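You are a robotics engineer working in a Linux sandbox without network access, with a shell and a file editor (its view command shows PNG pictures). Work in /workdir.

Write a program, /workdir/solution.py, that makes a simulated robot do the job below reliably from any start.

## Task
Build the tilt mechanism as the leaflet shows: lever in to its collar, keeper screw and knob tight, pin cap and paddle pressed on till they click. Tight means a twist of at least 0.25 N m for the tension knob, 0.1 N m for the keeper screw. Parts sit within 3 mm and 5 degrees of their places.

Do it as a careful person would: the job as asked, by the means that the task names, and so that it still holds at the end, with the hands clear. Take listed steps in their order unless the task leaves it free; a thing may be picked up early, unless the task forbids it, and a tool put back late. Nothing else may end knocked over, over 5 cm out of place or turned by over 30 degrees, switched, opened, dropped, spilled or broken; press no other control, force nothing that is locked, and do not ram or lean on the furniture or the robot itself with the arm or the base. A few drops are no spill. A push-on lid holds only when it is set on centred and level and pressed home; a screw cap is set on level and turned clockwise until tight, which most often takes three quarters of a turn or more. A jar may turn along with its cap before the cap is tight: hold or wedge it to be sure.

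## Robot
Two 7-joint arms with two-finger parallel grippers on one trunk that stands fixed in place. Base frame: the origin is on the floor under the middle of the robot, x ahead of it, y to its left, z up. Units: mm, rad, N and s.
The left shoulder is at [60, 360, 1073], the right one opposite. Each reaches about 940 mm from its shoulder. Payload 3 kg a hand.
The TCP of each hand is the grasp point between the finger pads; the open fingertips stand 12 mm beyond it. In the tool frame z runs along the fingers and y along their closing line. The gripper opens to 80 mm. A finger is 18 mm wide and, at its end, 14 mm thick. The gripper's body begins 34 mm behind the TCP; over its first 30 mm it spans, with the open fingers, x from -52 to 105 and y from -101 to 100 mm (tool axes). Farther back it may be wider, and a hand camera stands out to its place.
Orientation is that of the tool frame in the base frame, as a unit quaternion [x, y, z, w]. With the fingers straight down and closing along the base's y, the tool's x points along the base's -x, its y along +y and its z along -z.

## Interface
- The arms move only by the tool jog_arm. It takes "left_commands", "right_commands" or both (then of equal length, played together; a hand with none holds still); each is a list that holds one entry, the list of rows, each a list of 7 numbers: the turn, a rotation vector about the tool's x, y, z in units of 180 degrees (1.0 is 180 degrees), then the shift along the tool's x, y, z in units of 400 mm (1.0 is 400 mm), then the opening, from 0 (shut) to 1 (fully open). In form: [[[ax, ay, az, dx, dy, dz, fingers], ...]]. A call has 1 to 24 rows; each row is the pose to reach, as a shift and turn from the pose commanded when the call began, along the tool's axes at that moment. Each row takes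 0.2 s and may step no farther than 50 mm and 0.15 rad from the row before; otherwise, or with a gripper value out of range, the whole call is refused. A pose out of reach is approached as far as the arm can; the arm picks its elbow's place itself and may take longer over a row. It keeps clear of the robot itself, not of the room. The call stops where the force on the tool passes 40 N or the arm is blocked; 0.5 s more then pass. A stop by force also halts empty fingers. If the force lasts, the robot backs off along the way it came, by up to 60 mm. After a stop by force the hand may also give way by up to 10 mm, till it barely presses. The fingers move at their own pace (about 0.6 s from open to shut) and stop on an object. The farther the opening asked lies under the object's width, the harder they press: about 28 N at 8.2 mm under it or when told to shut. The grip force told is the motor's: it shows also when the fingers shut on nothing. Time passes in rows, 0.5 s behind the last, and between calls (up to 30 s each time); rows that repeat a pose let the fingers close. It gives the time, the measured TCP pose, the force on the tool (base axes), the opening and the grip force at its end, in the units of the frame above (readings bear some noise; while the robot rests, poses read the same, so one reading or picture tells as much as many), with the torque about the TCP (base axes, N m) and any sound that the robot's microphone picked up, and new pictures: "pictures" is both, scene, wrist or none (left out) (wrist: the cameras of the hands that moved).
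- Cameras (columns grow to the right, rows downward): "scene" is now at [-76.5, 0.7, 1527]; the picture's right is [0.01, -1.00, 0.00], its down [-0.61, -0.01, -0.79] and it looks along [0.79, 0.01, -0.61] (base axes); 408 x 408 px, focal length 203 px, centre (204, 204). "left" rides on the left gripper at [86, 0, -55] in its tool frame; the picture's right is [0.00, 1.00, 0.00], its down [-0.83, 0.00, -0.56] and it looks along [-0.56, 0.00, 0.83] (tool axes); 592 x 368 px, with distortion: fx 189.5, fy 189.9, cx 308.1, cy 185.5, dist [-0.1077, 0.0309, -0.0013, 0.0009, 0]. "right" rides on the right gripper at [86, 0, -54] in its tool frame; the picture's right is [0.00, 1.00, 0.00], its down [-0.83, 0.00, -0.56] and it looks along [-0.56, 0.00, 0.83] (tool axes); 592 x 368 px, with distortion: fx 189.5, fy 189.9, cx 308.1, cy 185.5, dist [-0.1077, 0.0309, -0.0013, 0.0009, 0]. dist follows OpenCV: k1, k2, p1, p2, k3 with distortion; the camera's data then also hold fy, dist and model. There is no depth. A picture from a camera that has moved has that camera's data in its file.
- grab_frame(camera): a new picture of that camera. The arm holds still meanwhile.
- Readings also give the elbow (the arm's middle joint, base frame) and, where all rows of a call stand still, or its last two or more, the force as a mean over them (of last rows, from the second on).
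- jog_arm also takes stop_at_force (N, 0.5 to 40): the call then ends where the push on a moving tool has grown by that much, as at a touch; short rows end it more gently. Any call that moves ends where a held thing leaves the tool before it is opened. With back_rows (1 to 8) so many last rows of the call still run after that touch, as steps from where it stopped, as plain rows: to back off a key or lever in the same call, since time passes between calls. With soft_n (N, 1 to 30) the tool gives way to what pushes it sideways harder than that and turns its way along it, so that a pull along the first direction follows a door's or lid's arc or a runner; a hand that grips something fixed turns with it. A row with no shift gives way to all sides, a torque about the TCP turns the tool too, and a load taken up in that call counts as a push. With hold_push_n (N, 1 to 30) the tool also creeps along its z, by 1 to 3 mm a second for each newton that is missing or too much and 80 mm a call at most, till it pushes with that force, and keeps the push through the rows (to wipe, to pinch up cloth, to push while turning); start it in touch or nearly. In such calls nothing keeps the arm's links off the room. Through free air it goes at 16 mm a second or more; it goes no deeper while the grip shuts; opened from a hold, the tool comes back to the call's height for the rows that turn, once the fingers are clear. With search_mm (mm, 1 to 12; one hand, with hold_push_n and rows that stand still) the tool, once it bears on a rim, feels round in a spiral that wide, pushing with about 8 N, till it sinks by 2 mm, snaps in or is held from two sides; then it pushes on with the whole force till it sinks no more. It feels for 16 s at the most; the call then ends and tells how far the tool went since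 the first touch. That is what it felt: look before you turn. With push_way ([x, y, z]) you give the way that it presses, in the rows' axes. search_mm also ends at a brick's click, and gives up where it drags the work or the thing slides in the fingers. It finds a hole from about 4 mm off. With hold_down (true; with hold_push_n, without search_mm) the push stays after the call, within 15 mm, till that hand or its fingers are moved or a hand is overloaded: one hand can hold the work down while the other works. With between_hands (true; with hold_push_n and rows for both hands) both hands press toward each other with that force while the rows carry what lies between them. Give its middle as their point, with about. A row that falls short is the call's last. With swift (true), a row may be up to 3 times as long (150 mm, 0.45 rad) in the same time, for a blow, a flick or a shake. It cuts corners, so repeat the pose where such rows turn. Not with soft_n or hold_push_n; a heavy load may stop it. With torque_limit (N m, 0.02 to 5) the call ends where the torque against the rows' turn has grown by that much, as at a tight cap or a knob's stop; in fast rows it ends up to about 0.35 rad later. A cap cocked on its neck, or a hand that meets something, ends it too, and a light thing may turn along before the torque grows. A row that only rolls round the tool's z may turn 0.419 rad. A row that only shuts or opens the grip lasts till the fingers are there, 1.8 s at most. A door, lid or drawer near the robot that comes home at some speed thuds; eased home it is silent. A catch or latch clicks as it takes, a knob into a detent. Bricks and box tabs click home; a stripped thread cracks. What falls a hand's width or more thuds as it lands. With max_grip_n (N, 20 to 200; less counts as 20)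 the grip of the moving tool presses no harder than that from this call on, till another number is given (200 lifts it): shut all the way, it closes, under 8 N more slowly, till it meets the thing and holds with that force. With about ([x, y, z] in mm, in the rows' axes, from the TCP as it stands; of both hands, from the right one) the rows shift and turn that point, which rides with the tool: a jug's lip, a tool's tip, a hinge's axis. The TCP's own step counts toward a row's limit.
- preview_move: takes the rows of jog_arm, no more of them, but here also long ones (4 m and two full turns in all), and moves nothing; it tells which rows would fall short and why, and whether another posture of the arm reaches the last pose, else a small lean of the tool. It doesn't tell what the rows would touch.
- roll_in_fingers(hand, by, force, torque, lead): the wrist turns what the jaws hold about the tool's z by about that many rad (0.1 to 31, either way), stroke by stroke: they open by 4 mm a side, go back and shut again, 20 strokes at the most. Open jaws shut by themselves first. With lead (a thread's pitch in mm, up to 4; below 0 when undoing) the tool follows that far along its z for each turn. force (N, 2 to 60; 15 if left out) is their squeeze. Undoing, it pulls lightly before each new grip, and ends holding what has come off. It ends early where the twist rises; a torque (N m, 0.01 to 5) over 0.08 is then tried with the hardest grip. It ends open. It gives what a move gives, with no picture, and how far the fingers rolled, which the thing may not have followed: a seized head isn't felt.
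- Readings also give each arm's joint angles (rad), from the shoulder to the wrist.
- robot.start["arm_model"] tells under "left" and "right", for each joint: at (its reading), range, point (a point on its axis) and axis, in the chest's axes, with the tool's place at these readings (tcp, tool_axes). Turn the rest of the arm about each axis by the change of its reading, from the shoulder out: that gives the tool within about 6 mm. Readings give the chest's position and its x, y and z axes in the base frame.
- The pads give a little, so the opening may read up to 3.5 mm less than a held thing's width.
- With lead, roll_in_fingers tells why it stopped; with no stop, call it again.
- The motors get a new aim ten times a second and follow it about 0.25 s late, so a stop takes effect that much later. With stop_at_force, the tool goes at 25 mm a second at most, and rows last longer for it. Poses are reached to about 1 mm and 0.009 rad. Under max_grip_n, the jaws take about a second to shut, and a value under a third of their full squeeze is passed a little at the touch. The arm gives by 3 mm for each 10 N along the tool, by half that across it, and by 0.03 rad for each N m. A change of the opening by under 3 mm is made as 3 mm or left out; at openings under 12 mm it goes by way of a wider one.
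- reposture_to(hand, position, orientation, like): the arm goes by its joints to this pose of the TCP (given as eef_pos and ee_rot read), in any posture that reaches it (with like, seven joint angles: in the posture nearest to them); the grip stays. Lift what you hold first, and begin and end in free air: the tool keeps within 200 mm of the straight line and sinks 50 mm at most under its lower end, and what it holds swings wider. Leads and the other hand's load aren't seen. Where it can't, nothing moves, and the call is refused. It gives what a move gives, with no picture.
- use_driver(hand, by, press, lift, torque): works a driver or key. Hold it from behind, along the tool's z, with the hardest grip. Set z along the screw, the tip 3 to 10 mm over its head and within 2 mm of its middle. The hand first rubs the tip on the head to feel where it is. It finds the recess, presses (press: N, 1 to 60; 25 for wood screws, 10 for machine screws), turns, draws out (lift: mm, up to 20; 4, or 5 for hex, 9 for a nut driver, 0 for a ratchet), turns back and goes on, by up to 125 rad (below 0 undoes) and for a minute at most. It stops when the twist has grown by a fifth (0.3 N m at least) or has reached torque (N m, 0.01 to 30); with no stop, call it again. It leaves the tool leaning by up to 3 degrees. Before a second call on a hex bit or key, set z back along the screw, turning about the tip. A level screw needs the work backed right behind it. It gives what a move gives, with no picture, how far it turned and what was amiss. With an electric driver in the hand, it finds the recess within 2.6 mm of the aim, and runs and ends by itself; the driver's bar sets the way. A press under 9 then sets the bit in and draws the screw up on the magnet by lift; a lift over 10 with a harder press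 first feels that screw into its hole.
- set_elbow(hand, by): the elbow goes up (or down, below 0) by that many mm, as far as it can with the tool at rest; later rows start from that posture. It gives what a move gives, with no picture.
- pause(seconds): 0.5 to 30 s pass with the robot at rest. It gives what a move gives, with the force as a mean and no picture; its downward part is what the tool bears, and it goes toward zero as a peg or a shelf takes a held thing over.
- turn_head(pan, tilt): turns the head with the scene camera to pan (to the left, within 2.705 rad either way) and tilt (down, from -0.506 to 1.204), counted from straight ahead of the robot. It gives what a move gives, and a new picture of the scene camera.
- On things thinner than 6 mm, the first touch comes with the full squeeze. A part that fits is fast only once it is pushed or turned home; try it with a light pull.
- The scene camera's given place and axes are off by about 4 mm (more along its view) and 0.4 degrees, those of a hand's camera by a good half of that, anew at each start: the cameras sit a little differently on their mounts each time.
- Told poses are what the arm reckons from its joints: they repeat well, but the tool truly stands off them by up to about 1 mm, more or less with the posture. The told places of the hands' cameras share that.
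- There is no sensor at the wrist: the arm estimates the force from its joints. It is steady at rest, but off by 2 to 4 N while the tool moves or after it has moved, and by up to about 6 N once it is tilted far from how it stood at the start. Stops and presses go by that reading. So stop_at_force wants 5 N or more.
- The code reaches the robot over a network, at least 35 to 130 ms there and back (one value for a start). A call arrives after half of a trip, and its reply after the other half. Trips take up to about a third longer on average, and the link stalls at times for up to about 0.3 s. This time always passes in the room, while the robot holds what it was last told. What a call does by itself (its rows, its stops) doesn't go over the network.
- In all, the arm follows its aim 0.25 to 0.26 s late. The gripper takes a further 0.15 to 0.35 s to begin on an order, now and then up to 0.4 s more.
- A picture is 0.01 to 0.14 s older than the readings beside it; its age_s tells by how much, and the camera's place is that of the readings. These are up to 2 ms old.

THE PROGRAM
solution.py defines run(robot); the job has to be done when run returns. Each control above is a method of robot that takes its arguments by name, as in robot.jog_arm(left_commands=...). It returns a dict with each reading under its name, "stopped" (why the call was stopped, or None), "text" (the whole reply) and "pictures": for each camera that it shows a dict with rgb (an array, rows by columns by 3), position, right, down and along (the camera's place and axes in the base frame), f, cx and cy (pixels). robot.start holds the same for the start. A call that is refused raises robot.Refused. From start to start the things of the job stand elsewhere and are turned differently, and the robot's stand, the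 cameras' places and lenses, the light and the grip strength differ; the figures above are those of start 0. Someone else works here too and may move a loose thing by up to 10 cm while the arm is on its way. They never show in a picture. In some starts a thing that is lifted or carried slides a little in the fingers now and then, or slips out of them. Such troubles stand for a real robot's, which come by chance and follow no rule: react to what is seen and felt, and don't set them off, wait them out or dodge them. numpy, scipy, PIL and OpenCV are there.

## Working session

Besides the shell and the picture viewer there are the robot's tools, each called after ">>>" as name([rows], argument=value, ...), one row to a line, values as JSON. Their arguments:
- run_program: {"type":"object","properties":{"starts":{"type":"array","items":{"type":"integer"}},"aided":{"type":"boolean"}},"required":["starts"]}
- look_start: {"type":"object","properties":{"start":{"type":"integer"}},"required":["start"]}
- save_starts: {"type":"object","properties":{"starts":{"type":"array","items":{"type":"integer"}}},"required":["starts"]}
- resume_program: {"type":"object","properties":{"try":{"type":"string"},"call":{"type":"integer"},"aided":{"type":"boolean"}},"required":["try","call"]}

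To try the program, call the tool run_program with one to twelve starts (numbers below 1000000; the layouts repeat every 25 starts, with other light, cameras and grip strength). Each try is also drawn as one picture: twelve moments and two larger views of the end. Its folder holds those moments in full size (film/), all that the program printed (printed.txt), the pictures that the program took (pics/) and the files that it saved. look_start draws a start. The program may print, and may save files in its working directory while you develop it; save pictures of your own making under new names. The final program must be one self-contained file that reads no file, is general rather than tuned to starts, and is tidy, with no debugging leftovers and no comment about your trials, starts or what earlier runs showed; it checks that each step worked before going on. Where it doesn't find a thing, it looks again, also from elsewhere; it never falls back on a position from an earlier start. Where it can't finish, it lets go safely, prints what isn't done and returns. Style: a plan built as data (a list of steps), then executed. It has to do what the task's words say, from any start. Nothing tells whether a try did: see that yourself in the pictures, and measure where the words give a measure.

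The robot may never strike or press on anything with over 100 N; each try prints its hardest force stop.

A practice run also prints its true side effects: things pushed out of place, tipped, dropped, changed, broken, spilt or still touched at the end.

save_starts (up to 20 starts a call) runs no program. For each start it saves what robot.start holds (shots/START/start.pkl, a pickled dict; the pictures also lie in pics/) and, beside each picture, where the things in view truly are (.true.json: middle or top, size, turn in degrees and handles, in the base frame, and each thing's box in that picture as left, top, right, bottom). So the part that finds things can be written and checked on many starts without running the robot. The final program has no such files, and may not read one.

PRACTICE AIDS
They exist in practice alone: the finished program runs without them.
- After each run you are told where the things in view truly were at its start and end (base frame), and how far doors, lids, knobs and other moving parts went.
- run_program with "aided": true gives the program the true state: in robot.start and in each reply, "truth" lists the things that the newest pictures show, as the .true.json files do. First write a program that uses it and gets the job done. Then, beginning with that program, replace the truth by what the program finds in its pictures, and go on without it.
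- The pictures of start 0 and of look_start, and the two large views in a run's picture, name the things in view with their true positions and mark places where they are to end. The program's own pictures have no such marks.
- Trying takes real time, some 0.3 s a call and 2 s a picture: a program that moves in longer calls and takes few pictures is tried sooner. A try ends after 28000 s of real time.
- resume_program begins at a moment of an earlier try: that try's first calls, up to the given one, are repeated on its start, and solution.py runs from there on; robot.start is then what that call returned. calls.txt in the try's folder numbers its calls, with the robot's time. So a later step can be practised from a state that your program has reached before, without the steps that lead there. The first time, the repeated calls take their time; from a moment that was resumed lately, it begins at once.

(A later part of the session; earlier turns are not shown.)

View /tmp/o.png

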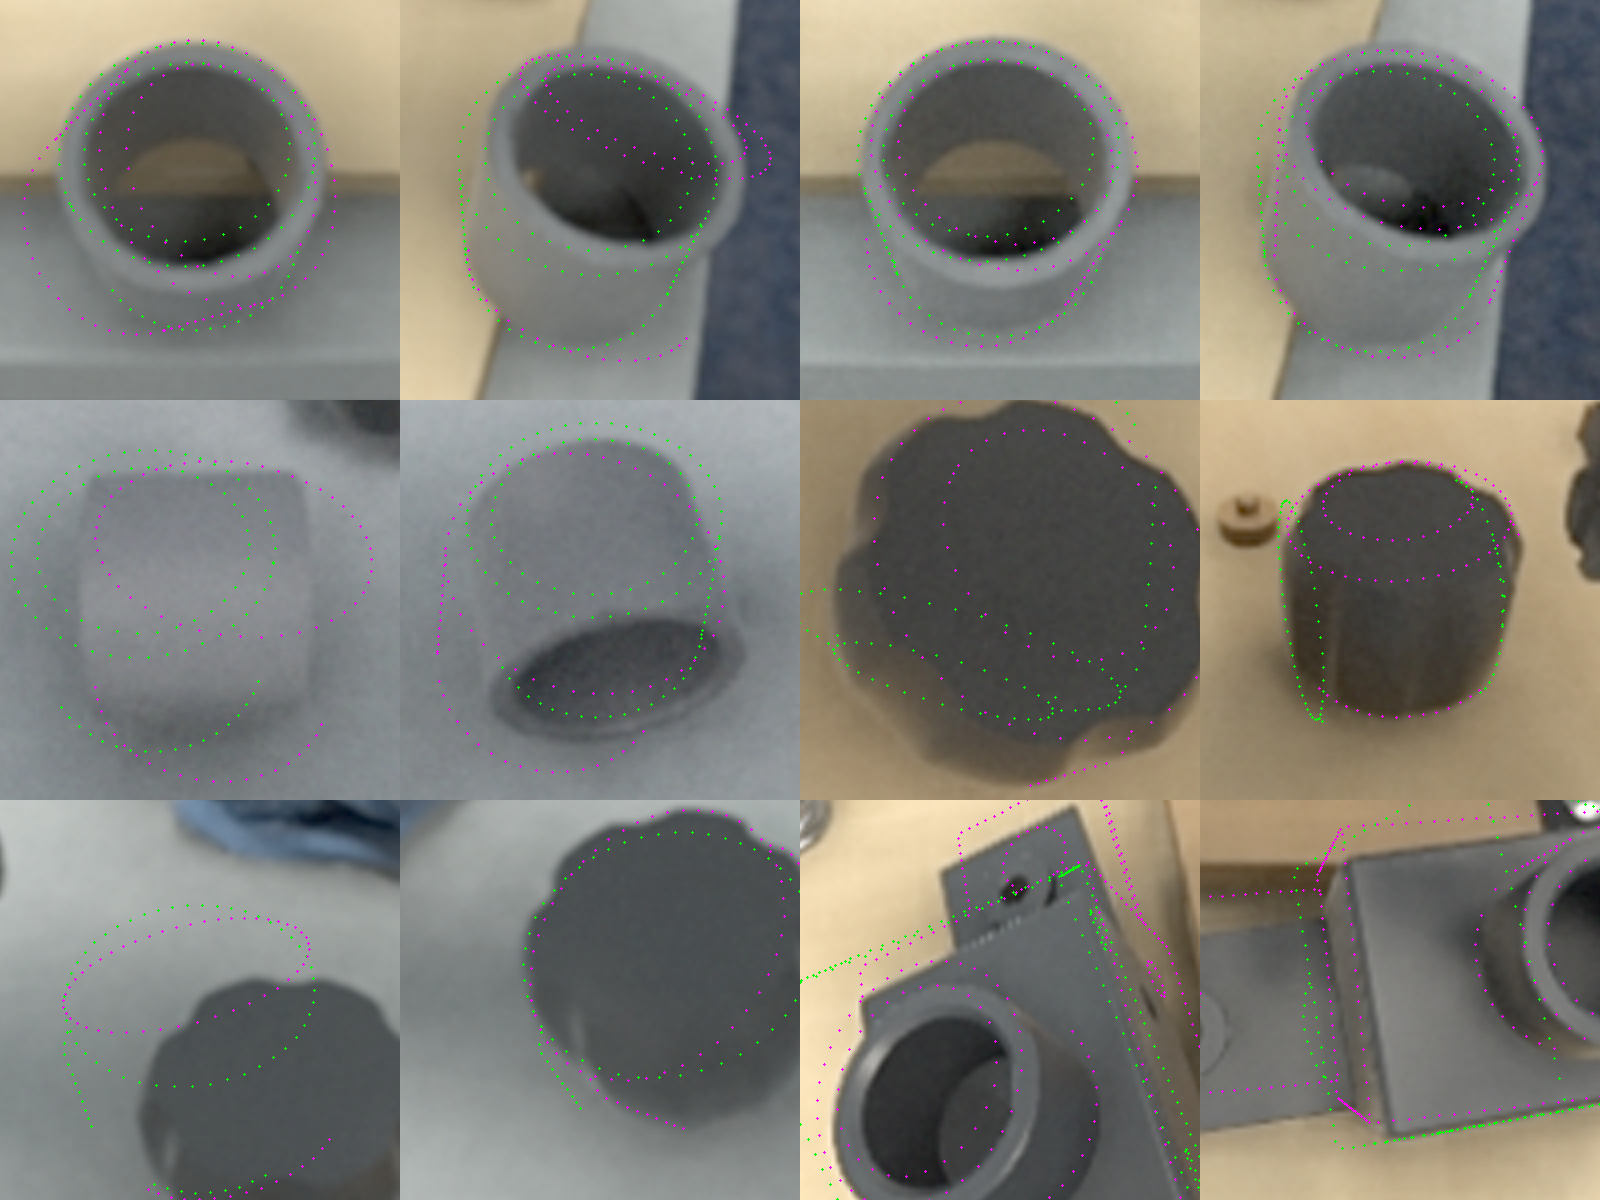

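```bash
cd /workdir; wc -l src/*.py; cat /tmp/tum.py; cat /tmp/p1.py
```

```text
   245 src/a_geometry.py
   123 src/b_models.py
   153 src/b_parts.py
   184 src/c_camera.py
   241 src/c_camera2.py
   228 src/d_hand.py
   185 src/e_bench.py
   245 src/f_sight.py
   271 src/g_moves.py
   509 src/h_steps.py
  2384 total
def skin(shape):
    if not hasattr(shape,'_skin'):
        points=np.random.default_rng(0).uniform(shape.corners.min(0)-1,shape.corners.max(0)+1,(40000,3))
        away=shape.distance(points); points=points[(away>0)&(away<.8)]
        keep=[0]; d=norm(points-points[0])
        while len(keep)<NS: keep.append(d.argmax()); d=np.minimum(d,norm(points-points[keep[-1]]))
        points=points[keep]
        normals=unit(np.stack([shape.distance(points+a)-shape.distance(points-a) for a in .3*np.eye(3)],1))
        shape._skin=points-.6*normals-shape.middle,normals
    return shape._skin
NS=120; BIAS=.4
def cover(self,name,turns,places):
    """How much of the part's colour its outline covers in the shots, less how much else."""
    points,normals=skin(SHAPES[name]); R=np.float32(turns.as_matrix()).transpose(0,2,1)
    points,normals=np.float32(points)@R+np.float32(places)[:,None],np.float32(normals)@R
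    total=0
    for i,shot in enumerate(self.shots):
        key=(name,i)
        if key not in self.layers:
            L_=np.array([self.colours(shot,c) for c,_,_ in PARTS[name].paints]); 
            r,g,b=np.moveaxis(np.log((shot.smooth+10)/(shot.hand.wood+10)),2,0); like=L_[...,0].max(0)
            sure=np.max([l[...,0]*(ramp(b-r,.14,.3) if c in('grey','dark','speck') else 1) for l,(c,_,_) in zip(L_,PARTS[name].paints)],0)
            self.layers[key]=cv2.GaussianBlur(np.float32((sure*.9+like*(BIAS+.1)-BIAS)*L_[...,1].min(0)),(0,0),1)
        sight=points-np.float32(shot.camera[:3,3]); d=norm(sight)
        area=np.abs((normals*sight).sum(-1))/d**3
        total=total+(area*shot.sample(self.layers[key],shot.project(points))).mean(1)*norm(self.centre-shot.camera[:3,3])**2
    under=np.maximum(floor(self.board,points,-2)-points[...,2],0).max(1)
    return total/len(self.shots)/.5-.03*under
def tumbled(self,name,centre,radius,count=6,show=False):
    shape=SHAPES[name]; rng=np.random.default_rng(0); self.centre=centre
    spots=centre*(1,1,0)+rng.uniform((-radius,-radius,TABLE),(radius,radius,BOARD+65),(60000,3))
    solid=np.max([self.agreement(c,spots) for c,_,_ in PARTS[name].paints],0)
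    spots=spots[np.argsort(-solid)[:600]]
    N=3000
    turns=Rotation.random(N,random_state=0); places=spots[rng.integers(0,600,N)]+turns.apply(skin(shape)[0][rng.integers(0,NS,N)])*.6
    score=cover(self,name,turns,places)
    for n,spread in zip((300,150,100,60,40,30,30,20,20,20),np.geomspace(1,.12,10)):
        best=np.argsort(-score)[:n]; turns,places,score=turns[best],places[best],score[best]
        k=900//n; src=np.repeat(np.arange(n),k)
        T=Rotation.from_rotvec(rng.normal(0,spread*min(.5,20/shape.size.max()),(n*k,3)))*turns[src]*Rotation.from_rotvec(rng.normal(0,spread*.4,(n*k,1))*Z); P=places[src]+rng.normal(0,spread*4,(n*k,3))
        s=cover(self,name,T,P).reshape(n,k); j=np.arange(n)*k+s.argmax(1); better=s.max(1)>score
        q=np.where(better[:,None],T[j].as_quat(),turns.as_quat()); turns=Rotation.from_quat(q); places=np.where(better[:,None],P[j],places); score=np.maximum(score,s.max(1))
    fits=[]; poses=[]
    for i in np.argsort(-score):
        p=rigid(turns[i].as_matrix(),places[i])@shift(-shape.middle)
        if any(norm(apply(p,shape.middle)-apply(q,shape.middle))<8 and (angle(p[:3,2],q[:3,2])<15 and (PARTS[name].spin<180 or abs(p[:3,0]@q[:3,0])>.95)) for q in poses): continue
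        poses.append(p)
        f=fit(shape,p,self.shots,(3,3,3,8,8,8),(4,3,2,1.5,1.5),self.blockers)
        f=self.weigh(name,f); c=apply(f.pose,shape.corners); under=(c[:,2]-floor(self.board,c,-2)).min(); ov=self.overlap(name,f.pose)
        f.cover=cover(self,name,Rotation.from_matrix(f.pose[None,:3,:3]),apply(f.pose,shape.middle)[None])[0]; f.start=p; f.under=under; f.ov=ov; f.cover0=score[i]
        if show: print('  cover %.2f'%score[i],places[i],np.round(p[:3,2]*100).astype(int),'-> %.2f sup %.2f'%(f.cover,f.support),apply(f.pose,shape.middle),np.round(f.pose[:3,2]*100).astype(int),'under %.1f overlap %.1f'%(under,ov))
        fits.append(f)
        if len(poses)==count: break
    return ranked(fits)
import re
def sub(f,a,b,n=1):
    p='/workdir/src/'+f; s=open(p).read()
    assert s.count(a)>=1,(f,a)
    assert n==0 or s.count(a)==n,(f,a,s.count(a))
    open(p,'w').write(s.replace(a,b))
```

```bash
cd /workdir; cat src/c_camera2.py
```

```text
# ---------------------------------------------------------------- finding things

CELL = 2.5


def ramp(value, low, high):
    return np.clip((value - low) / (high - low), 0, 1)


def cells(low, high):
    return np.stack(np.meshgrid(np.arange(low[0], high[0], CELL), np.arange(low[1], high[1], CELL), indexing="ij"), -1)


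def beyond(board, points):
    """How far the points lie outside the board's outline."""
    return (np.abs(apply(inv(board), points)[..., :2]) - (175, 450)).max(-1)


def floor(board, points, margin=0):
    """The height of the board or the table under the points."""
    return np.where(beyond(board, points) < margin, BOARD, TABLE)


def gleam(shot, pose, moves):
    """How much brighter the head of a lying screw shows than what is next to it, for each move in the picture."""
    if abs(pose[2, 2]) > 0.9:
        return 5
    spots = np.array([(-4.8, 0, 13.2), (-2.3, 0, 9), (-2, 4.2, 13.4), (-2, -4.2, 13.4)])
    tones = shot.sample(shot.tone, shot.project(apply(frame(pose[:3, 2], pose[:3, 3]), spots)) + moves)
    return 10 * np.tanh(3 * (tones[..., 0] - tones[..., 1:].max(-1)))


class Evidence:
    """The colours in some shots, leaving out the pixels that known things explain."""

    def __init__(self, shots, board=None, blockers=()):
        self.shots, self.board, self.blockers, self.layers = shots, board, blockers, {}

    def colours(self, shot, colour):
        """For each pixel how much it looks like the colour, measured against the board's wood, and if it counts."""
        height, width = shot.rgb.shape[:2]
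        spread = lambda values: cv2.resize(np.float32(values).reshape(height // 4, width // 4), (width, height))
        eye, rays = shot.camera[:3, 3], shot.rays(np.mgrid[1.5:width:4, 1.5:height:4].T.reshape(-1, 2))
        counts = shot.sees(eye + 1000 * rays, () if colour == "orange" else self.blockers, 3)  # nothing but the cap is orange
        red, green, blue = np.moveaxis(np.log((shot.smooth + 10) / (shot.hand.wood + 10)), 2, 0)
        if colour == "wood":
            return np.dstack([ramp(red - blue, -0.3, -0.15) * ramp(green, -0.9, -0.6), spread(counts) ** 2])
        behind = eye + rays * (TABLE - eye[2]) / np.minimum(rays[:, 2:], -0.01)
        table = spread((apply(inv(self.board), behind)[:, :2] > (-218, -595)).all(1)) * (blue - red < 0.75)
        behind = eye + rays * (BOARD - eye[2]) / np.minimum(rays[:, 2:], -0.01)
        bare = np.uint8(np.where((table > 0.5) | (colour == "speck"), shot.rgb[..., 2], shot.hand.wood[2]))
        around = np.log((cv2.medianBlur(bare, 17 if colour == "speck" else 125) + 10.0) / (shot.hand.wood[2] + 10))
        on_board, hue = spread(beyond(self.board, behind)) < -3, blue - red
        table_hue = np.median(np.r_[hue[(table > 0.5) & ~on_board & (hue > 0.3)], 0.48])
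        unlike_table = np.maximum(ramp(table_hue - hue, 0.04, 0.1), ramp(around - blue, 0.1, 0.3)) * ramp(hue, 0.14, 0.24)
        grey = np.maximum(ramp(hue, 0.05, 0.22) * on_board, cv2.morphologyEx(np.float32(unlike_table), cv2.MORPH_OPEN, None))
        plain = ramp(green - red, -0.3, -0.1)
        like = {"grey": np.maximum(grey, ramp(-green, 0.6, 1)) * plain,
                "dark": np.maximum(grey * ramp(-green, 0, 0.3), ramp(-green, 0.5, 0.9)) * plain,
                "speck": np.maximum(grey * on_board, ramp(np.abs(around - blue), 0.05, 0.25)) * ramp(green - red, -0.08, -0.02),
                "red": ramp(red + blue - 2 * green, 0.3, 0.6),
                "orange": ramp(red - blue, 0.25, 0.55) * ramp(green - blue, 0, 0.15)}[colour]
        return np.dstack([like, spread(counts) ** 2 * table])

    def agreement(self, colour, points):
        """How much the shots agree that the points have the colour; near shots count most."""
        if colour not in self.layers:
            self.layers[colour] = [np.float32(self.colours(shot, colour)) for shot in self.shots]
        total = weights = 0
        for shot, layers in zip(self.shots, self.layers[colour]):
            values = shot.sample(layers, shot.project(points))
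            weight = values[..., 1] * (300 / np.maximum(norm(points - shot.camera[:3, 3]), 200)) ** 3
            total, weights = total + weight * values[..., 0], weights + weight
        return np.float32(total / (weights + 0.15))

    def painted(self, name, pose):
        """How well the inside of a part at this pose has the part's colours."""
        shares = []
        for colour, low, high in PARTS[name].paints:
            points = SHAPES[name].between(low, high)
            shares.append(self.agreement(colour, apply(pose, 0.8 * points + 0.2 * points.mean(0))).mean())
        return np.mean(shares)

    def candidates(self, name, rest, ground, count):
        """The likeliest poses of a part that rests in the given way somewhere on the ground."""
        shape = SHAPES[name]
        radius = (norm(apply(rest, shape.corners)[:, :2]).max() // CELL + 4) * CELL
        around = cells((-radius, -radius), (radius + 1, radius + 1))
        headings = np.zeros(1) if PARTS[name].spin < 180 and abs(rest[2, 2]) > 0.99 else np.arange(0, 360, 7.5 if radius > 70 else 20)
        slices = []
        for colour, low, high in PARTS[name].paints:
            heights = apply(rest, shape.between(low, high))[:, 2]
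            for share in (0.03, 0.48, 0.95) if np.ptp(heights) > 12 and abs(rest[2, 2]) > 0.9 else (0.48,):
                height = heights.min() + share * np.ptp(heights)
                points = np.dstack([around, around[..., :1] * 0 + height]).reshape(-1, 3)
                slices.append((self.agreement(colour, ground + height * Z) ** 2, points, low, high))
        scores = np.zeros((len(headings), *ground.shape[:2]), np.float32)
        for score, yaw in zip(scores, headings):
            local = [(apply(inv(turn(Z, yaw) @ rest), points), low, high) for _, points, low, high in slices]
            away = np.array([np.max([shape.distance(p), low - p[:, 2], p[:, 2] - high], 0) for p, low, high in local])
            inside, halo = away < 0.3, (away > 2) & (away < 7)
            kernels = np.float32(inside / inside.sum() - 0.7 * halo / halo.sum()).reshape(-1, *around.shape[:2])
            matches = [cv2.filter2D(seen, -1, kernel, borderType=cv2.BORDER_CONSTANT) for (seen, *_), kernel in zip(slices, kernels)]
            score += np.sum(matches, 0) + 8 * (len(PARTS[name].paints) > 1) * np.min(matches, 0)  # both colours have to show
        index = np.indices(scores.shape, sparse=True)
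        for _ in range(count):
            k, i, j = np.unravel_index(scores.argmax(), scores.shape)
            yield shift(ground[i, j]) @ turn(Z, headings[k]) @ rest
            alike = np.abs((headings - headings[k] + 180) % 360 - 180) < 50
            scores[alike[index[0]] & (np.hypot(index[1] - i, index[2] - j) * CELL < max(0.55 * radius, 10))] = -9

    def weigh(self, name, found, least=0):
        """Lets a fit's support count the part's colours too; at the table's front edge or the leaflet it shows only these."""
        between = np.interp(apply(inv(self.board) @ found.pose, SHAPES[name].middle)[0], (-212, -204, 180, 190), (0, 1, 1, 0))
        found.support *= max(ramp(self.painted(name, found.pose), -0.1, 0.6), least) * ramp(found.count, 0, 30) * between
        return found

    def overlap(self, name, pose):
        """How deep a part at this pose would reach into the known things."""
        points = apply(pose, SHAPES[name].cloud)
        return -min(shape.distance(apply(inv(at), points)).min() for shape, at in self.blockers)

    def nearest(self, point, count):
        return sorted(self.shots, key=lambda s: norm(s.camera[:3, 3] - point) + 999 * ~s.sees(point[None], self.blockers)[0])[:count]

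    def scan_screw(self, centre, radius, poses):
        """The screw is too small and shiny to be drawn onto its edges, so its poses are tried all around the centre."""
        ground = centre + np.moveaxis(np.mgrid[-radius:radius + 1, -radius:radius + 1, :1], 0, -1)[:, :, 0]
        ground[..., 2] = floor(self.board, ground)
        origin, shots = ground.mean((0, 1)), self.nearest(centre, 3)
        scores = np.zeros((len(poses), *ground.shape[:2]), np.float32)
        for shot in shots:
            moves = (shot.project(ground + 4 * Z) - shot.project(origin + 4 * Z))[:, :, None]
            for score, pose in zip(scores, shift(origin) @ poses):
                own = np.float32(shot.along_edges(SHAPES["screw"], pose, moves) + gleam(shot, pose, moves))
                score += cv2.GaussianBlur(own + cv2.dilate(own, None), (0, 0), 0.6) / 2 / len(shots)
        k, i, j = np.unravel_index(scores.argmax(), scores.shape)
        best = shift(ground[i, j]) @ poses[k]
        room = min(shape.distance(apply(inv(pose), ground[i, j][None] + 4 * Z))[0] for shape, pose in self.blockers)
        return Fit(best, scores.max() / 60 * ramp(self.painted("screw", best), 0, 0.25) * ramp(room, -20, 14), 0)

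    def refit(self, name, pose):
        """Fits a part that should be very near the pose."""
        middle = apply(pose, SHAPES[name].middle)
        if name == "screw":
            return self.scan_screw(middle, 3, [grounded(name, shift(-middle) @ pose, 0)])
        return self.weigh(name, fit(SHAPES[name], pose, self.shots, (2, 2, 0.1, 0.1, 0.1, 2), blockers=self.blockers), 0.3)

    def examine(self, name, pose):
        """Fits a part near the pose; at the board's edge it may lean."""
        shape, middle = SHAPES[name], apply(pose, SHAPES[name].middle)
        if name == "screw":
            lying = [turn(Z, yaw) @ resting(name, *PARTS[name].rests[0]) for yaw in range(0, 360, 15)]
            return self.scan_screw(middle, 8, lying + [resting(name, *INVERTED)])
        outside = beyond(self.board, apply(pose, shape.corners))
        poses, slack = [pose], (4, 4, 0.5, 0.3, 0.3, 8)
        if outside.min() < 2 and outside.max() > -2 and shape.size.max() < 100:
            out = unit([beyond(self.board, middle + axis) - beyond(self.board, middle) for axis in np.eye(3)])
            edge = (middle - out * beyond(self.board, middle)) * (1, 1, 0) + BOARD * Z
            poses.append(about(grounded(name, pose, BOARD), edge, turn(np.cross(Z, out), 19)))
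            slack = (4, 4, 3, 8, 8, 8)
        reaches = (6, 4, 3, 2, 1.5) if shape.size.max() > 30 else (3, 2, 1.5, 1.5)
        fits = [fit(shape, pose, self.nearest(middle, 4), slack, reaches, self.blockers) for pose in poses]
        return self.weigh(name, max(fits, key=lambda f: f.support))

    def loosen(self, name, pose):
        """Fits a part that may lean, perch or have slid: tries from poses scattered around the best one so far."""
        shape, chance, best = SHAPES[name], np.random.default_rng(0), Fit(pose, 0, 0)
        spread = np.r_[2 + shape.size / 12, [min(400 / shape.size.max(), 12)] * 3]
        for _ in range(90):
            centre = best.pose @ shift(shape.middle)
            start = centre @ twist(chance.normal(0, spread) * (chance.random(6) < 0.45) * bool(best.support)) @ inv(centre) @ best.pose
            found = self.weigh(name, fit(shape, start, self.shots, (4, 4, 4, 8, 8, 8), blockers=self.blockers))
            corners = apply(found.pose, shape.corners)
            if found.support > best.support and (corners[:, 2] - floor(self.board, corners, -2)).min() > -2.5:
                best = found
        return replace(best, support=0.7 * best.support)

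    def improve(self, name, fits):
        """The fits, best first; if none is good, with what loosening makes of the best two."""
        fits = ranked(fits)
        return fits if fits[0].support > 0.36 else ranked(fits + [self.loosen(name, found.pose) for found in fits[:2]])

    def ground(self, xy):
        """The points on the table, the board or the plate's deck at these places."""
        points = np.dstack([xy, floor(self.board, np.dstack([xy, xy[..., :1]]))])
        for pose in (pose for shape, pose in self.blockers if shape is SHAPES["plate"]):
            inside = lambda z: SHAPES["plate"].distance(apply(inv(pose), points + z * Z).reshape(-1, 3)).reshape(xy.shape[:2]) < 0
            points[..., 2] += 18 * inside(9) + 2.8 * inside(19.4)
        return points

    def search(self, name, centre, radius):
        """The best places of a part within the radius of the centre, best first; a fallen part needs more support."""
        part, (x, y) = PARTS[name], self.board[:2, 3]
        low, high = np.maximum(centre[:2] - radius, (x - 225, y - 580)), np.minimum(centre[:2] + radius, (x + 195, y + 800))
        ground = self.ground(cells(np.minimum(low, high - 20), np.maximum(high, low + 20)))
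        fits = [] if part.cradle is None else [self.examine(name, self.board @ part.cradle)]
        if not fits or fits[0].support < 0.4:
            for rest in part.rests:
                fallen = rest != part.rests[0] and name != "screw"
                if not fallen or max(found.support for found in fits) < 0.33:
                    poses = self.candidates(name, resting(name, *rest), ground, 12 if name == "screw" else 6)
                    for found in [self.examine(name, pose) for pose in poses]:
                        found.support *= (0.75 if fallen else 1) * (0.5 if self.overlap(name, found.pose) > 3.5 else 1)
                        fits.append(found)
        return ranked(fits)


def ranked(fits):
    return sorted(fits, key=lambda found: -found.support)


def find_ring(shot, face, bright, dark):
    """Looks on a face, within 3 mm of its origin, for a bright and a dark circle of these radii: the contrast and the centre."""
    spots = np.moveaxis(np.mgrid[-3:3.1:0.25, -3:3.1:0.25, :1], 0, -1).reshape(-1, 1, 3)
    circle = np.array([turn(Z, degrees)[:3, 0] for degrees in range(0, 360, 15)])
    tones = [shot.sample(shot.tone, shot.project(apply(face, spots + radius * circle))) for radius in (bright, dark)]
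    contrast = np.sort(tones[0] - tones[1])[:, :len(circle) // 2].mean(1)
    return contrast.max(), spots[contrast.argmax(), 0]


def find_tip(shot, length):
    """The tip of the held screwdriver in the tool's frame, or None: the dark spot in which its shiny shaft ends."""
    tone = shot.smooth.mean(2)
    dark = cv2.GaussianBlur(np.log((cv2.medianBlur(np.uint8(tone), 15) + np.float32(15.5)) / (tone + 15)), (0, 0), 0.6)
    tips = np.array(list(itertools.product(np.arange(-25, 25, 0.25), np.arange(-15, 15, 0.25), [length])))
    at = lambda share, side=0: shot.sample(dark, shot.project(apply(shot.tool, tips * share + side * Y)), cv2.INTER_CUBIC)
    shaft = np.mean([np.minimum(at(share), 0.08) for share in np.arange(0.7, 0.96, 0.03)], 0)
    merit = at(0.99) + shaft - np.maximum(at(1.06), 0) - (at(0.99, 4.5) + at(0.99, -4.5)) / 2
    return tips[merit.argmax()] if merit.max() > 0.17 else None


def find_board(shots):
    xy = cells((450, -750), (1070, 850))
    ground = np.dstack([xy, np.full(xy.shape[:2], BOARD)])
    wood = Evidence(shots).agreement("wood", ground)
    best = cv2.blur(wood, (int(900 / CELL), int(350 / CELL)), borderType=cv2.BORDER_CONSTANT).argmax()
    pose = shift(ground.reshape(-1, 3)[best])
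    return fit(SHAPES["board"], pose, shots, (8, 8, 0, 0, 0, 2), (8, 6, 4, 3, 2, 1.5), axes=pose)
```

```bash
cd /workdir; cat src/f_sight.py
```

```text
# ---------------------------------------------------------------- looking

def view(bench, hand, points, distance, earlier=(), *unhidden, steep=False):
    """A picture of the points from a free side on which little hides them, and on which no earlier one was taken."""
    bench.park(hand.other)
    target, points = (points.min(0) + points.max(0)) / 2, points[::len(points) // 40 + 1]
    blockers = [(shape, inv(pose)) for shape, pose in bench.things(*unhidden)]
    _, extents, axes = np.linalg.svd(points - points.mean(0))
    across = np.eye(3) - np.outer(axes[0], axes[0]) * (extents[0] > 3 * extents[1])  # a rod has to be seen from around it
    tools, costs = [], []
    for azimuth, tilt, farther in itertools.product(range(-120, 121, 20), (0, -11, -22, 12), (1, 1.17, 1.35)):
        tool = turn(Z, azimuth) @ turn(Y, tilt) @ DOWN
        camera = tool @ hand.lens
        eye = target - unit(camera[:3, 2] - 0.45 * steep * camera[:3, 1]) * distance * farther
        hidden = np.any([shape.hides(apply(back, points), apply(back, eye), 0) for shape, back in blockers], 0)
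        repeats = sum(ramp(angle(across @ camera[:3, 2], across @ shot.camera[:3, 2]), 35, 15) for shot in earlier)
        tools.append(shift(eye - camera[:3, 3]) @ tool)
        costs.append(8 * hidden.mean() + 5 * repeats + abs(tilt) / 30 + 3 * (farther - 1) + apart(tools[-1], hand.aim) / 200)
    best, _ = bench.rate(hand, [[tool] for tool in tools], 80, bench.cloud(hand), costs, 15)
    if best is None:
        raise Trouble(f"the {hand.name} hand has no place to look from")
    bench.travel(hand, tools[best], 80)
    return hand.look()


def views(bench, hand, name, pose, count, earlier=()):
    """Pictures of a part from several sides; the loose screw shows best from close above."""
    shots, steep = list(earlier), name == "screw" and name not in bench.mounted
    distance = 105 if steep else 125 + 0.45 * SHAPES[name].size.max()
    for _ in range(count):
        shots.append(view(bench, hand, apply(pose, SHAPES[name].cloud), distance, shots, name, steep=steep))
    return shots


def looker(bench, name, point):
    """The hand to look at a point with: the part's own, unless the point lies well on the other side."""
    hand = bench.hand_for(name)
    return hand if (point[1] - bench.board[1, 3]) * hand.side > -120 else hand.other


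def levelled(bench, name, pose):
    """The pose set flat on the board or the table, if it is nearly so."""
    axis, middle = pose[:3, 2], apply(pose, SHAPES[name].middle)
    for slope, _ in PARTS[name].rests:
        level = unit(axis * (1, 1, 0) + 1e-6 * X) * np.cos(np.radians(slope)) + Z * np.sin(np.radians(slope))
        flat = about(pose, middle, swing(axis, level))
        for height in (BOARD, TABLE):
            if angle(axis, level) < 6 and abs(grounded(name, flat, height) - flat)[2, 3] < 2.5:
                return grounded(name, flat, height)
    return pose


def either_way(name, pose):
    return [pose, pose @ shift(0, 0, SHAPES[name].size[2]) @ turn(X, 180)]


def collar_end(shots, pose):
    """The loose lever's pose, turned round if its shiny collar breaks the dark rod at the other end."""
    def contrast(end):
        tones = np.array([shot.sample(shot.tone, shot.project(apply(end, along(*range(63, 89))) + 5 * Z)) for shot in shots])
        return np.abs(tones[:, 7:-7] - (tones[:, :-14] + tones[:, 14:]) / 2).max(1).sum()

    return max(either_way("lever", pose), key=contrast)


def open_end(bench, shots, pose):
    """The loose cap's pose, turned over if its hole shows at the other end."""
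    ends = either_way("cap", pose)
    facing = lambda shot, i: unit(ends[i][:3, 3] - shot.camera[:3, 3]) @ ends[i][:3, 2]
    while True:
        shot, i = max(itertools.product(shots, (0, 1)), key=lambda pair: facing(*pair))
        if facing(shot, i) > 0.45 or len(shots) > 4:
            return ends[i if find_ring(shot, ends[i], 6, 2)[0] > 0.3 else 1 - i]
        shots = views(bench, shot.hand, "cap", pose, 1, shots)


def confirm(bench, name, pose):
    """Looks closely at where a loose part is thought to be, and notes its pose if it is there."""
    middle = apply(pose, SHAPES[name].middle)
    hand = looker(bench, name, middle)
    shots = views(bench, hand, name, pose, 3 if name == "screw" else 2)
    evidence = Evidence(shots, bench.board, bench.things(name))
    fits = [evidence.examine(name, pose)]
    if fits[0].support < 0.4:
        fits = distinct(name, fits + evidence.search(name, middle, 20 + 0.6 * SHAPES[name].size.max()))[:2]
        if fits[0].support > 0.08 and name not in ("screw", "plate"):  # one more view decides
            fits = evidence.improve(name, fits)
            shots = views(bench, hand, name, fits[0].pose, 1, shots)
            evidence = Evidence(shots, bench.board, bench.things(name))
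            fits = evidence.improve(name, [evidence.examine(name, found.pose) for found in fits[:3]])
    found = fits[0]
    if found.support > 0.21:
        pose = open_end(bench, shots, found.pose) if name == "cap" else found.pose
        bench.poses[name] = levelled(bench, name, collar_end(shots, pose) if name == "lever" else pose)
        bench.missing.pop(name, None)
        bench.rivals.pop(name, None)
    return name in bench.poses


def likely_poses(bench, name):
    """Yields where a missing part may be: where it was last seen, then around there, then all over the table."""
    last = bench.missing.get(name)
    if last is not None:
        yield from [last, *bench.rivals.get(name, ())]
    start = apply(bench.board, (0, 400 * bench.hand_for(name).side, 0)) if last is None else apply(last, SHAPES[name].middle)
    centres = sorted(apply(bench.board, list(itertools.product((-120, 70), range(-450, 631, 180), [0]))), key=lambda c: norm(c - start))
    patch = np.array(list(itertools.product((-60, 0, 60), (-60, 0, 60), [5])))
    for centre in [start * (1, 1, 0) + BOARD * Z] + centres:
        shots = []
        for _ in range(2):
            shots.append(view(bench, looker(bench, name, centre), centre + patch, 200, shots))
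        fits = Evidence(shots, bench.board, bench.things()).search(name, centre, 120 + SHAPES[name].size.max() / 2)
        yield from (found.pose for found in distinct(name, fits)[:2] if found.support > 0.2)


def locate(bench, name):
    """Makes sure where a loose part lies; a place that has twice been tried in vain comes last."""
    if name in bench.poses:
        bench.missing[name] = bench.poses.pop(name)
    doubtful = []
    for pose in likely_poses(bench, name):
        if sum(norm(apply(pose, SHAPES[name].middle) - point) < 40 for point in bench.vain[name]) > 1:
            doubtful.append(pose)
        elif confirm(bench, name, pose):
            return
    bench.vain[name] = []
    if not (doubtful and confirm(bench, name, doubtful[0])):
        raise Trouble(f"the {name} is not to be found")


def distinct(name, fits):
    """The fits that are not at the place of a better one, best first."""
    fits = ranked(fits)
    middles = [apply(found.pose, SHAPES[name].middle) for found in fits]
    return [found for i, found in enumerate(fits) if all(norm(middles[i] - other) > 20 for other in middles[:i])]


def fit_plate(bench, pose, shots, slack, reaches):
    """Fits the plate, with what is on it, near the pose."""
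    blockers = bench.things("plate", *bench.mounted) + [(SHAPES[name], pose @ seat) for name, seat in bench.mounted.items()]
    found = fit(SHAPES["plate"], pose, shots, (slack, slack, 1, 0, 0, slack / 2), reaches, blockers, pose)
    found.pose = grounded("plate", found.pose, BOARD)
    return found


def sight_plate(bench, hand, shots=()):
    """Measures the plate anew; if it is not where it was, looks for it around there."""
    plate = bench.poses["plate"]
    shots = list(shots) or views(bench, hand, "plate", plate, 1)
    found = fit_plate(bench, plate, shots, 2, (4, 3, 2, 1.5))
    if found.support < 0.3:
        shots = views(bench, hand, "plate", plate, 2, shots)
        evidence = Evidence(shots, bench.board, bench.things("plate", *bench.mounted))
        poses = [plate] + [found.pose for found in evidence.search("plate", plate[:3, 3], 260)]
        found = max((fit_plate(bench, pose, shots, 6, (8, 6, 4, 3, 2, 1.5)) for pose in poses), key=lambda f: f.support)
        if found.support < 0.22:
            raise Trouble("the plate is not to be found")
    bench.poses["plate"], bench.watcher = found.pose, hand


def check_load(bench, hand, shot):
    """Measures how the part lies in the fingers."""
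    name = hand.held
    pose, blockers = bench.pose(name), bench.things(name)
    if name == "screw":  # the lower it hangs, the nearer to the camera its head shows
        contrast, centre = find_ring(shot, pose @ shift(0, 0, 14.6), 3.6, 5.2)
        nearer = centre @ unit(apply(inv(pose), shot.camera[:3, 3]) * (1, 1, 0))
        pose = pose @ shift(0, 0, -np.clip(nearer, 0, 2.5) * (contrast > 0 and not hand.grip.rough))
    elif name == DRIVER:
        pose = fit(SHAPES[name], pose, [shot], (1, 0.3, 1.5, 0.3, 0.3, 0.1), (6, 4, 3, 2, 1.5), blockers, hand.pose).pose
    else:  # it may have slid down between the pads; too little of the cap shows to tell
        down = unit(hand.pose[:3, 1] * hand.pose[2, 1] - Z)
        fits = [fit(SHAPES[name], shift(slid * down) @ pose, [shot], (1, 0.1, 0.5, 0.2, 0.4, 0.2), blockers=blockers, axes=hand.pose)
                for slid in ((0,) if name == "cap" else (0, 3, 6, 9))]
        merits = [max(fits[0].support, 0.19), *(found.support * share for found, share in zip(fits[1:], (0.86, 0.76, 0.68)))]
        pose = fits[np.argmax(merits)].pose
    hand.grip = replace(hand.grip, pose=inv(pose) @ hand.pose)


def seated(bench, name, shots):
    """The pose of a part if the shots show it where it was put on the plate, else None."""
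    put = bench.pose(name)
    if name == "screw":  # it shows best by filling the dark hole in the keeper
        hole = bench.poses["plate"] @ shift(*SCREW_HOLE, 59.5)
        return put if max(find_ring(shot, hole, 5.5, 1.8)[0] for shot in shots) < 0.55 else None
    found = fit(SHAPES[name], put, shots, (2, 2, 2, 2, 2, 2), (5, 4, 3, 2, 1.5), bench.things(name))
    off = (apply(inv(put) @ found.pose, SHAPES[name].middle) - SHAPES[name].middle) / (3.5, 3.5, 6 if name == "cap" else 3.5)
    return found.pose if found.support > PARTS[name].plain and norm(off) < 1 and angle(found.pose[:3, 2], put[:3, 2]) < 9 else None


def check_seat(bench, hand, name):
    """Looks whether a part is where it was put on the plate, and returns its pose there; if not, it counts as loose."""
    shots = []
    for count in (1 + (name == "cap"), 1, 1):  # from one side, a cap that has fallen right down looks seated
        shots = views(bench, hand, name, bench.pose(name), count, shots)
        sight_plate(bench, hand, shots)
        pose = seated(bench, name, shots)
        if pose is not None:
            return inv(bench.poses["plate"]) @ pose
    bench.poses[name] = bench.pose(name)
    del bench.mounted[name]
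    raise Trouble(f"the {name} is not in its seat")


def survey(bench):
    """Looks over the table with both hands, and finds the board and the parts."""
    shots = []
    for hand, places in ((bench.left, ((630, 170), (740, 200), (750, 440), (630, 460))),
                         (bench.right, ((630, -70), (740, -100), (750, -340), (630, -360)))):
        hand.fingers(80)
        own = [hand.look()]
        for x, y in places:
            hand.line(shift(x, y, 925) @ turn(Y, 12 * (x > 700)) @ DOWN)
            own.append(hand.look())
        hand.line(parked(hand))
        find_pads(hand, own[:3])
        calibrate(hand, own)
        shots += own
    board = find_board(shots)
    if board.support < 0.15:
        raise Trouble("the parts board is not to be found")
    bench.poses = {"board": board.pose, "surroundings": board.pose}
    ground = apply(board.pose, list(itertools.product(range(-160, 161, 10), range(-430, 431, 10), [0])))
    for hand in bench.hands:
        colours = [shot.sample(shot.smooth, shot.project(ground[shot.sees(ground)])) for shot in shots if shot.hand is hand]
        hand.wood = np.median(np.vstack(colours), 0)
    for least, name in itertools.product((0.33, 0.15), PARTS):
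        if name not in bench.poses:
            found, *others = distinct(name, Evidence(shots, bench.board, bench.things()).search(name, bench.board[:3, 3], 999))
            if found.support > least:
                bench.poses[name] = levelled(bench, name, found.pose)
                bench.rivals[name] = [other.pose for other in others[:3] if other.support > 0.75 * found.support]
    for name in PARTS:
        if name not in bench.poses:
            with suppress(Trouble):  # it may yet show when its neighbours are gone
                locate(bench, name)


def calibrate_cameras(bench):
    for hand in bench.hands[::-1]:
        shots = views(bench, hand, "plate", bench.poses["plate"], 4)
        sight_plate(bench, hand, shots)
        bench.poses["plate"] = grounded("plate", calibrate(hand, shots, bench.poses["plate"]), BOARD)
```

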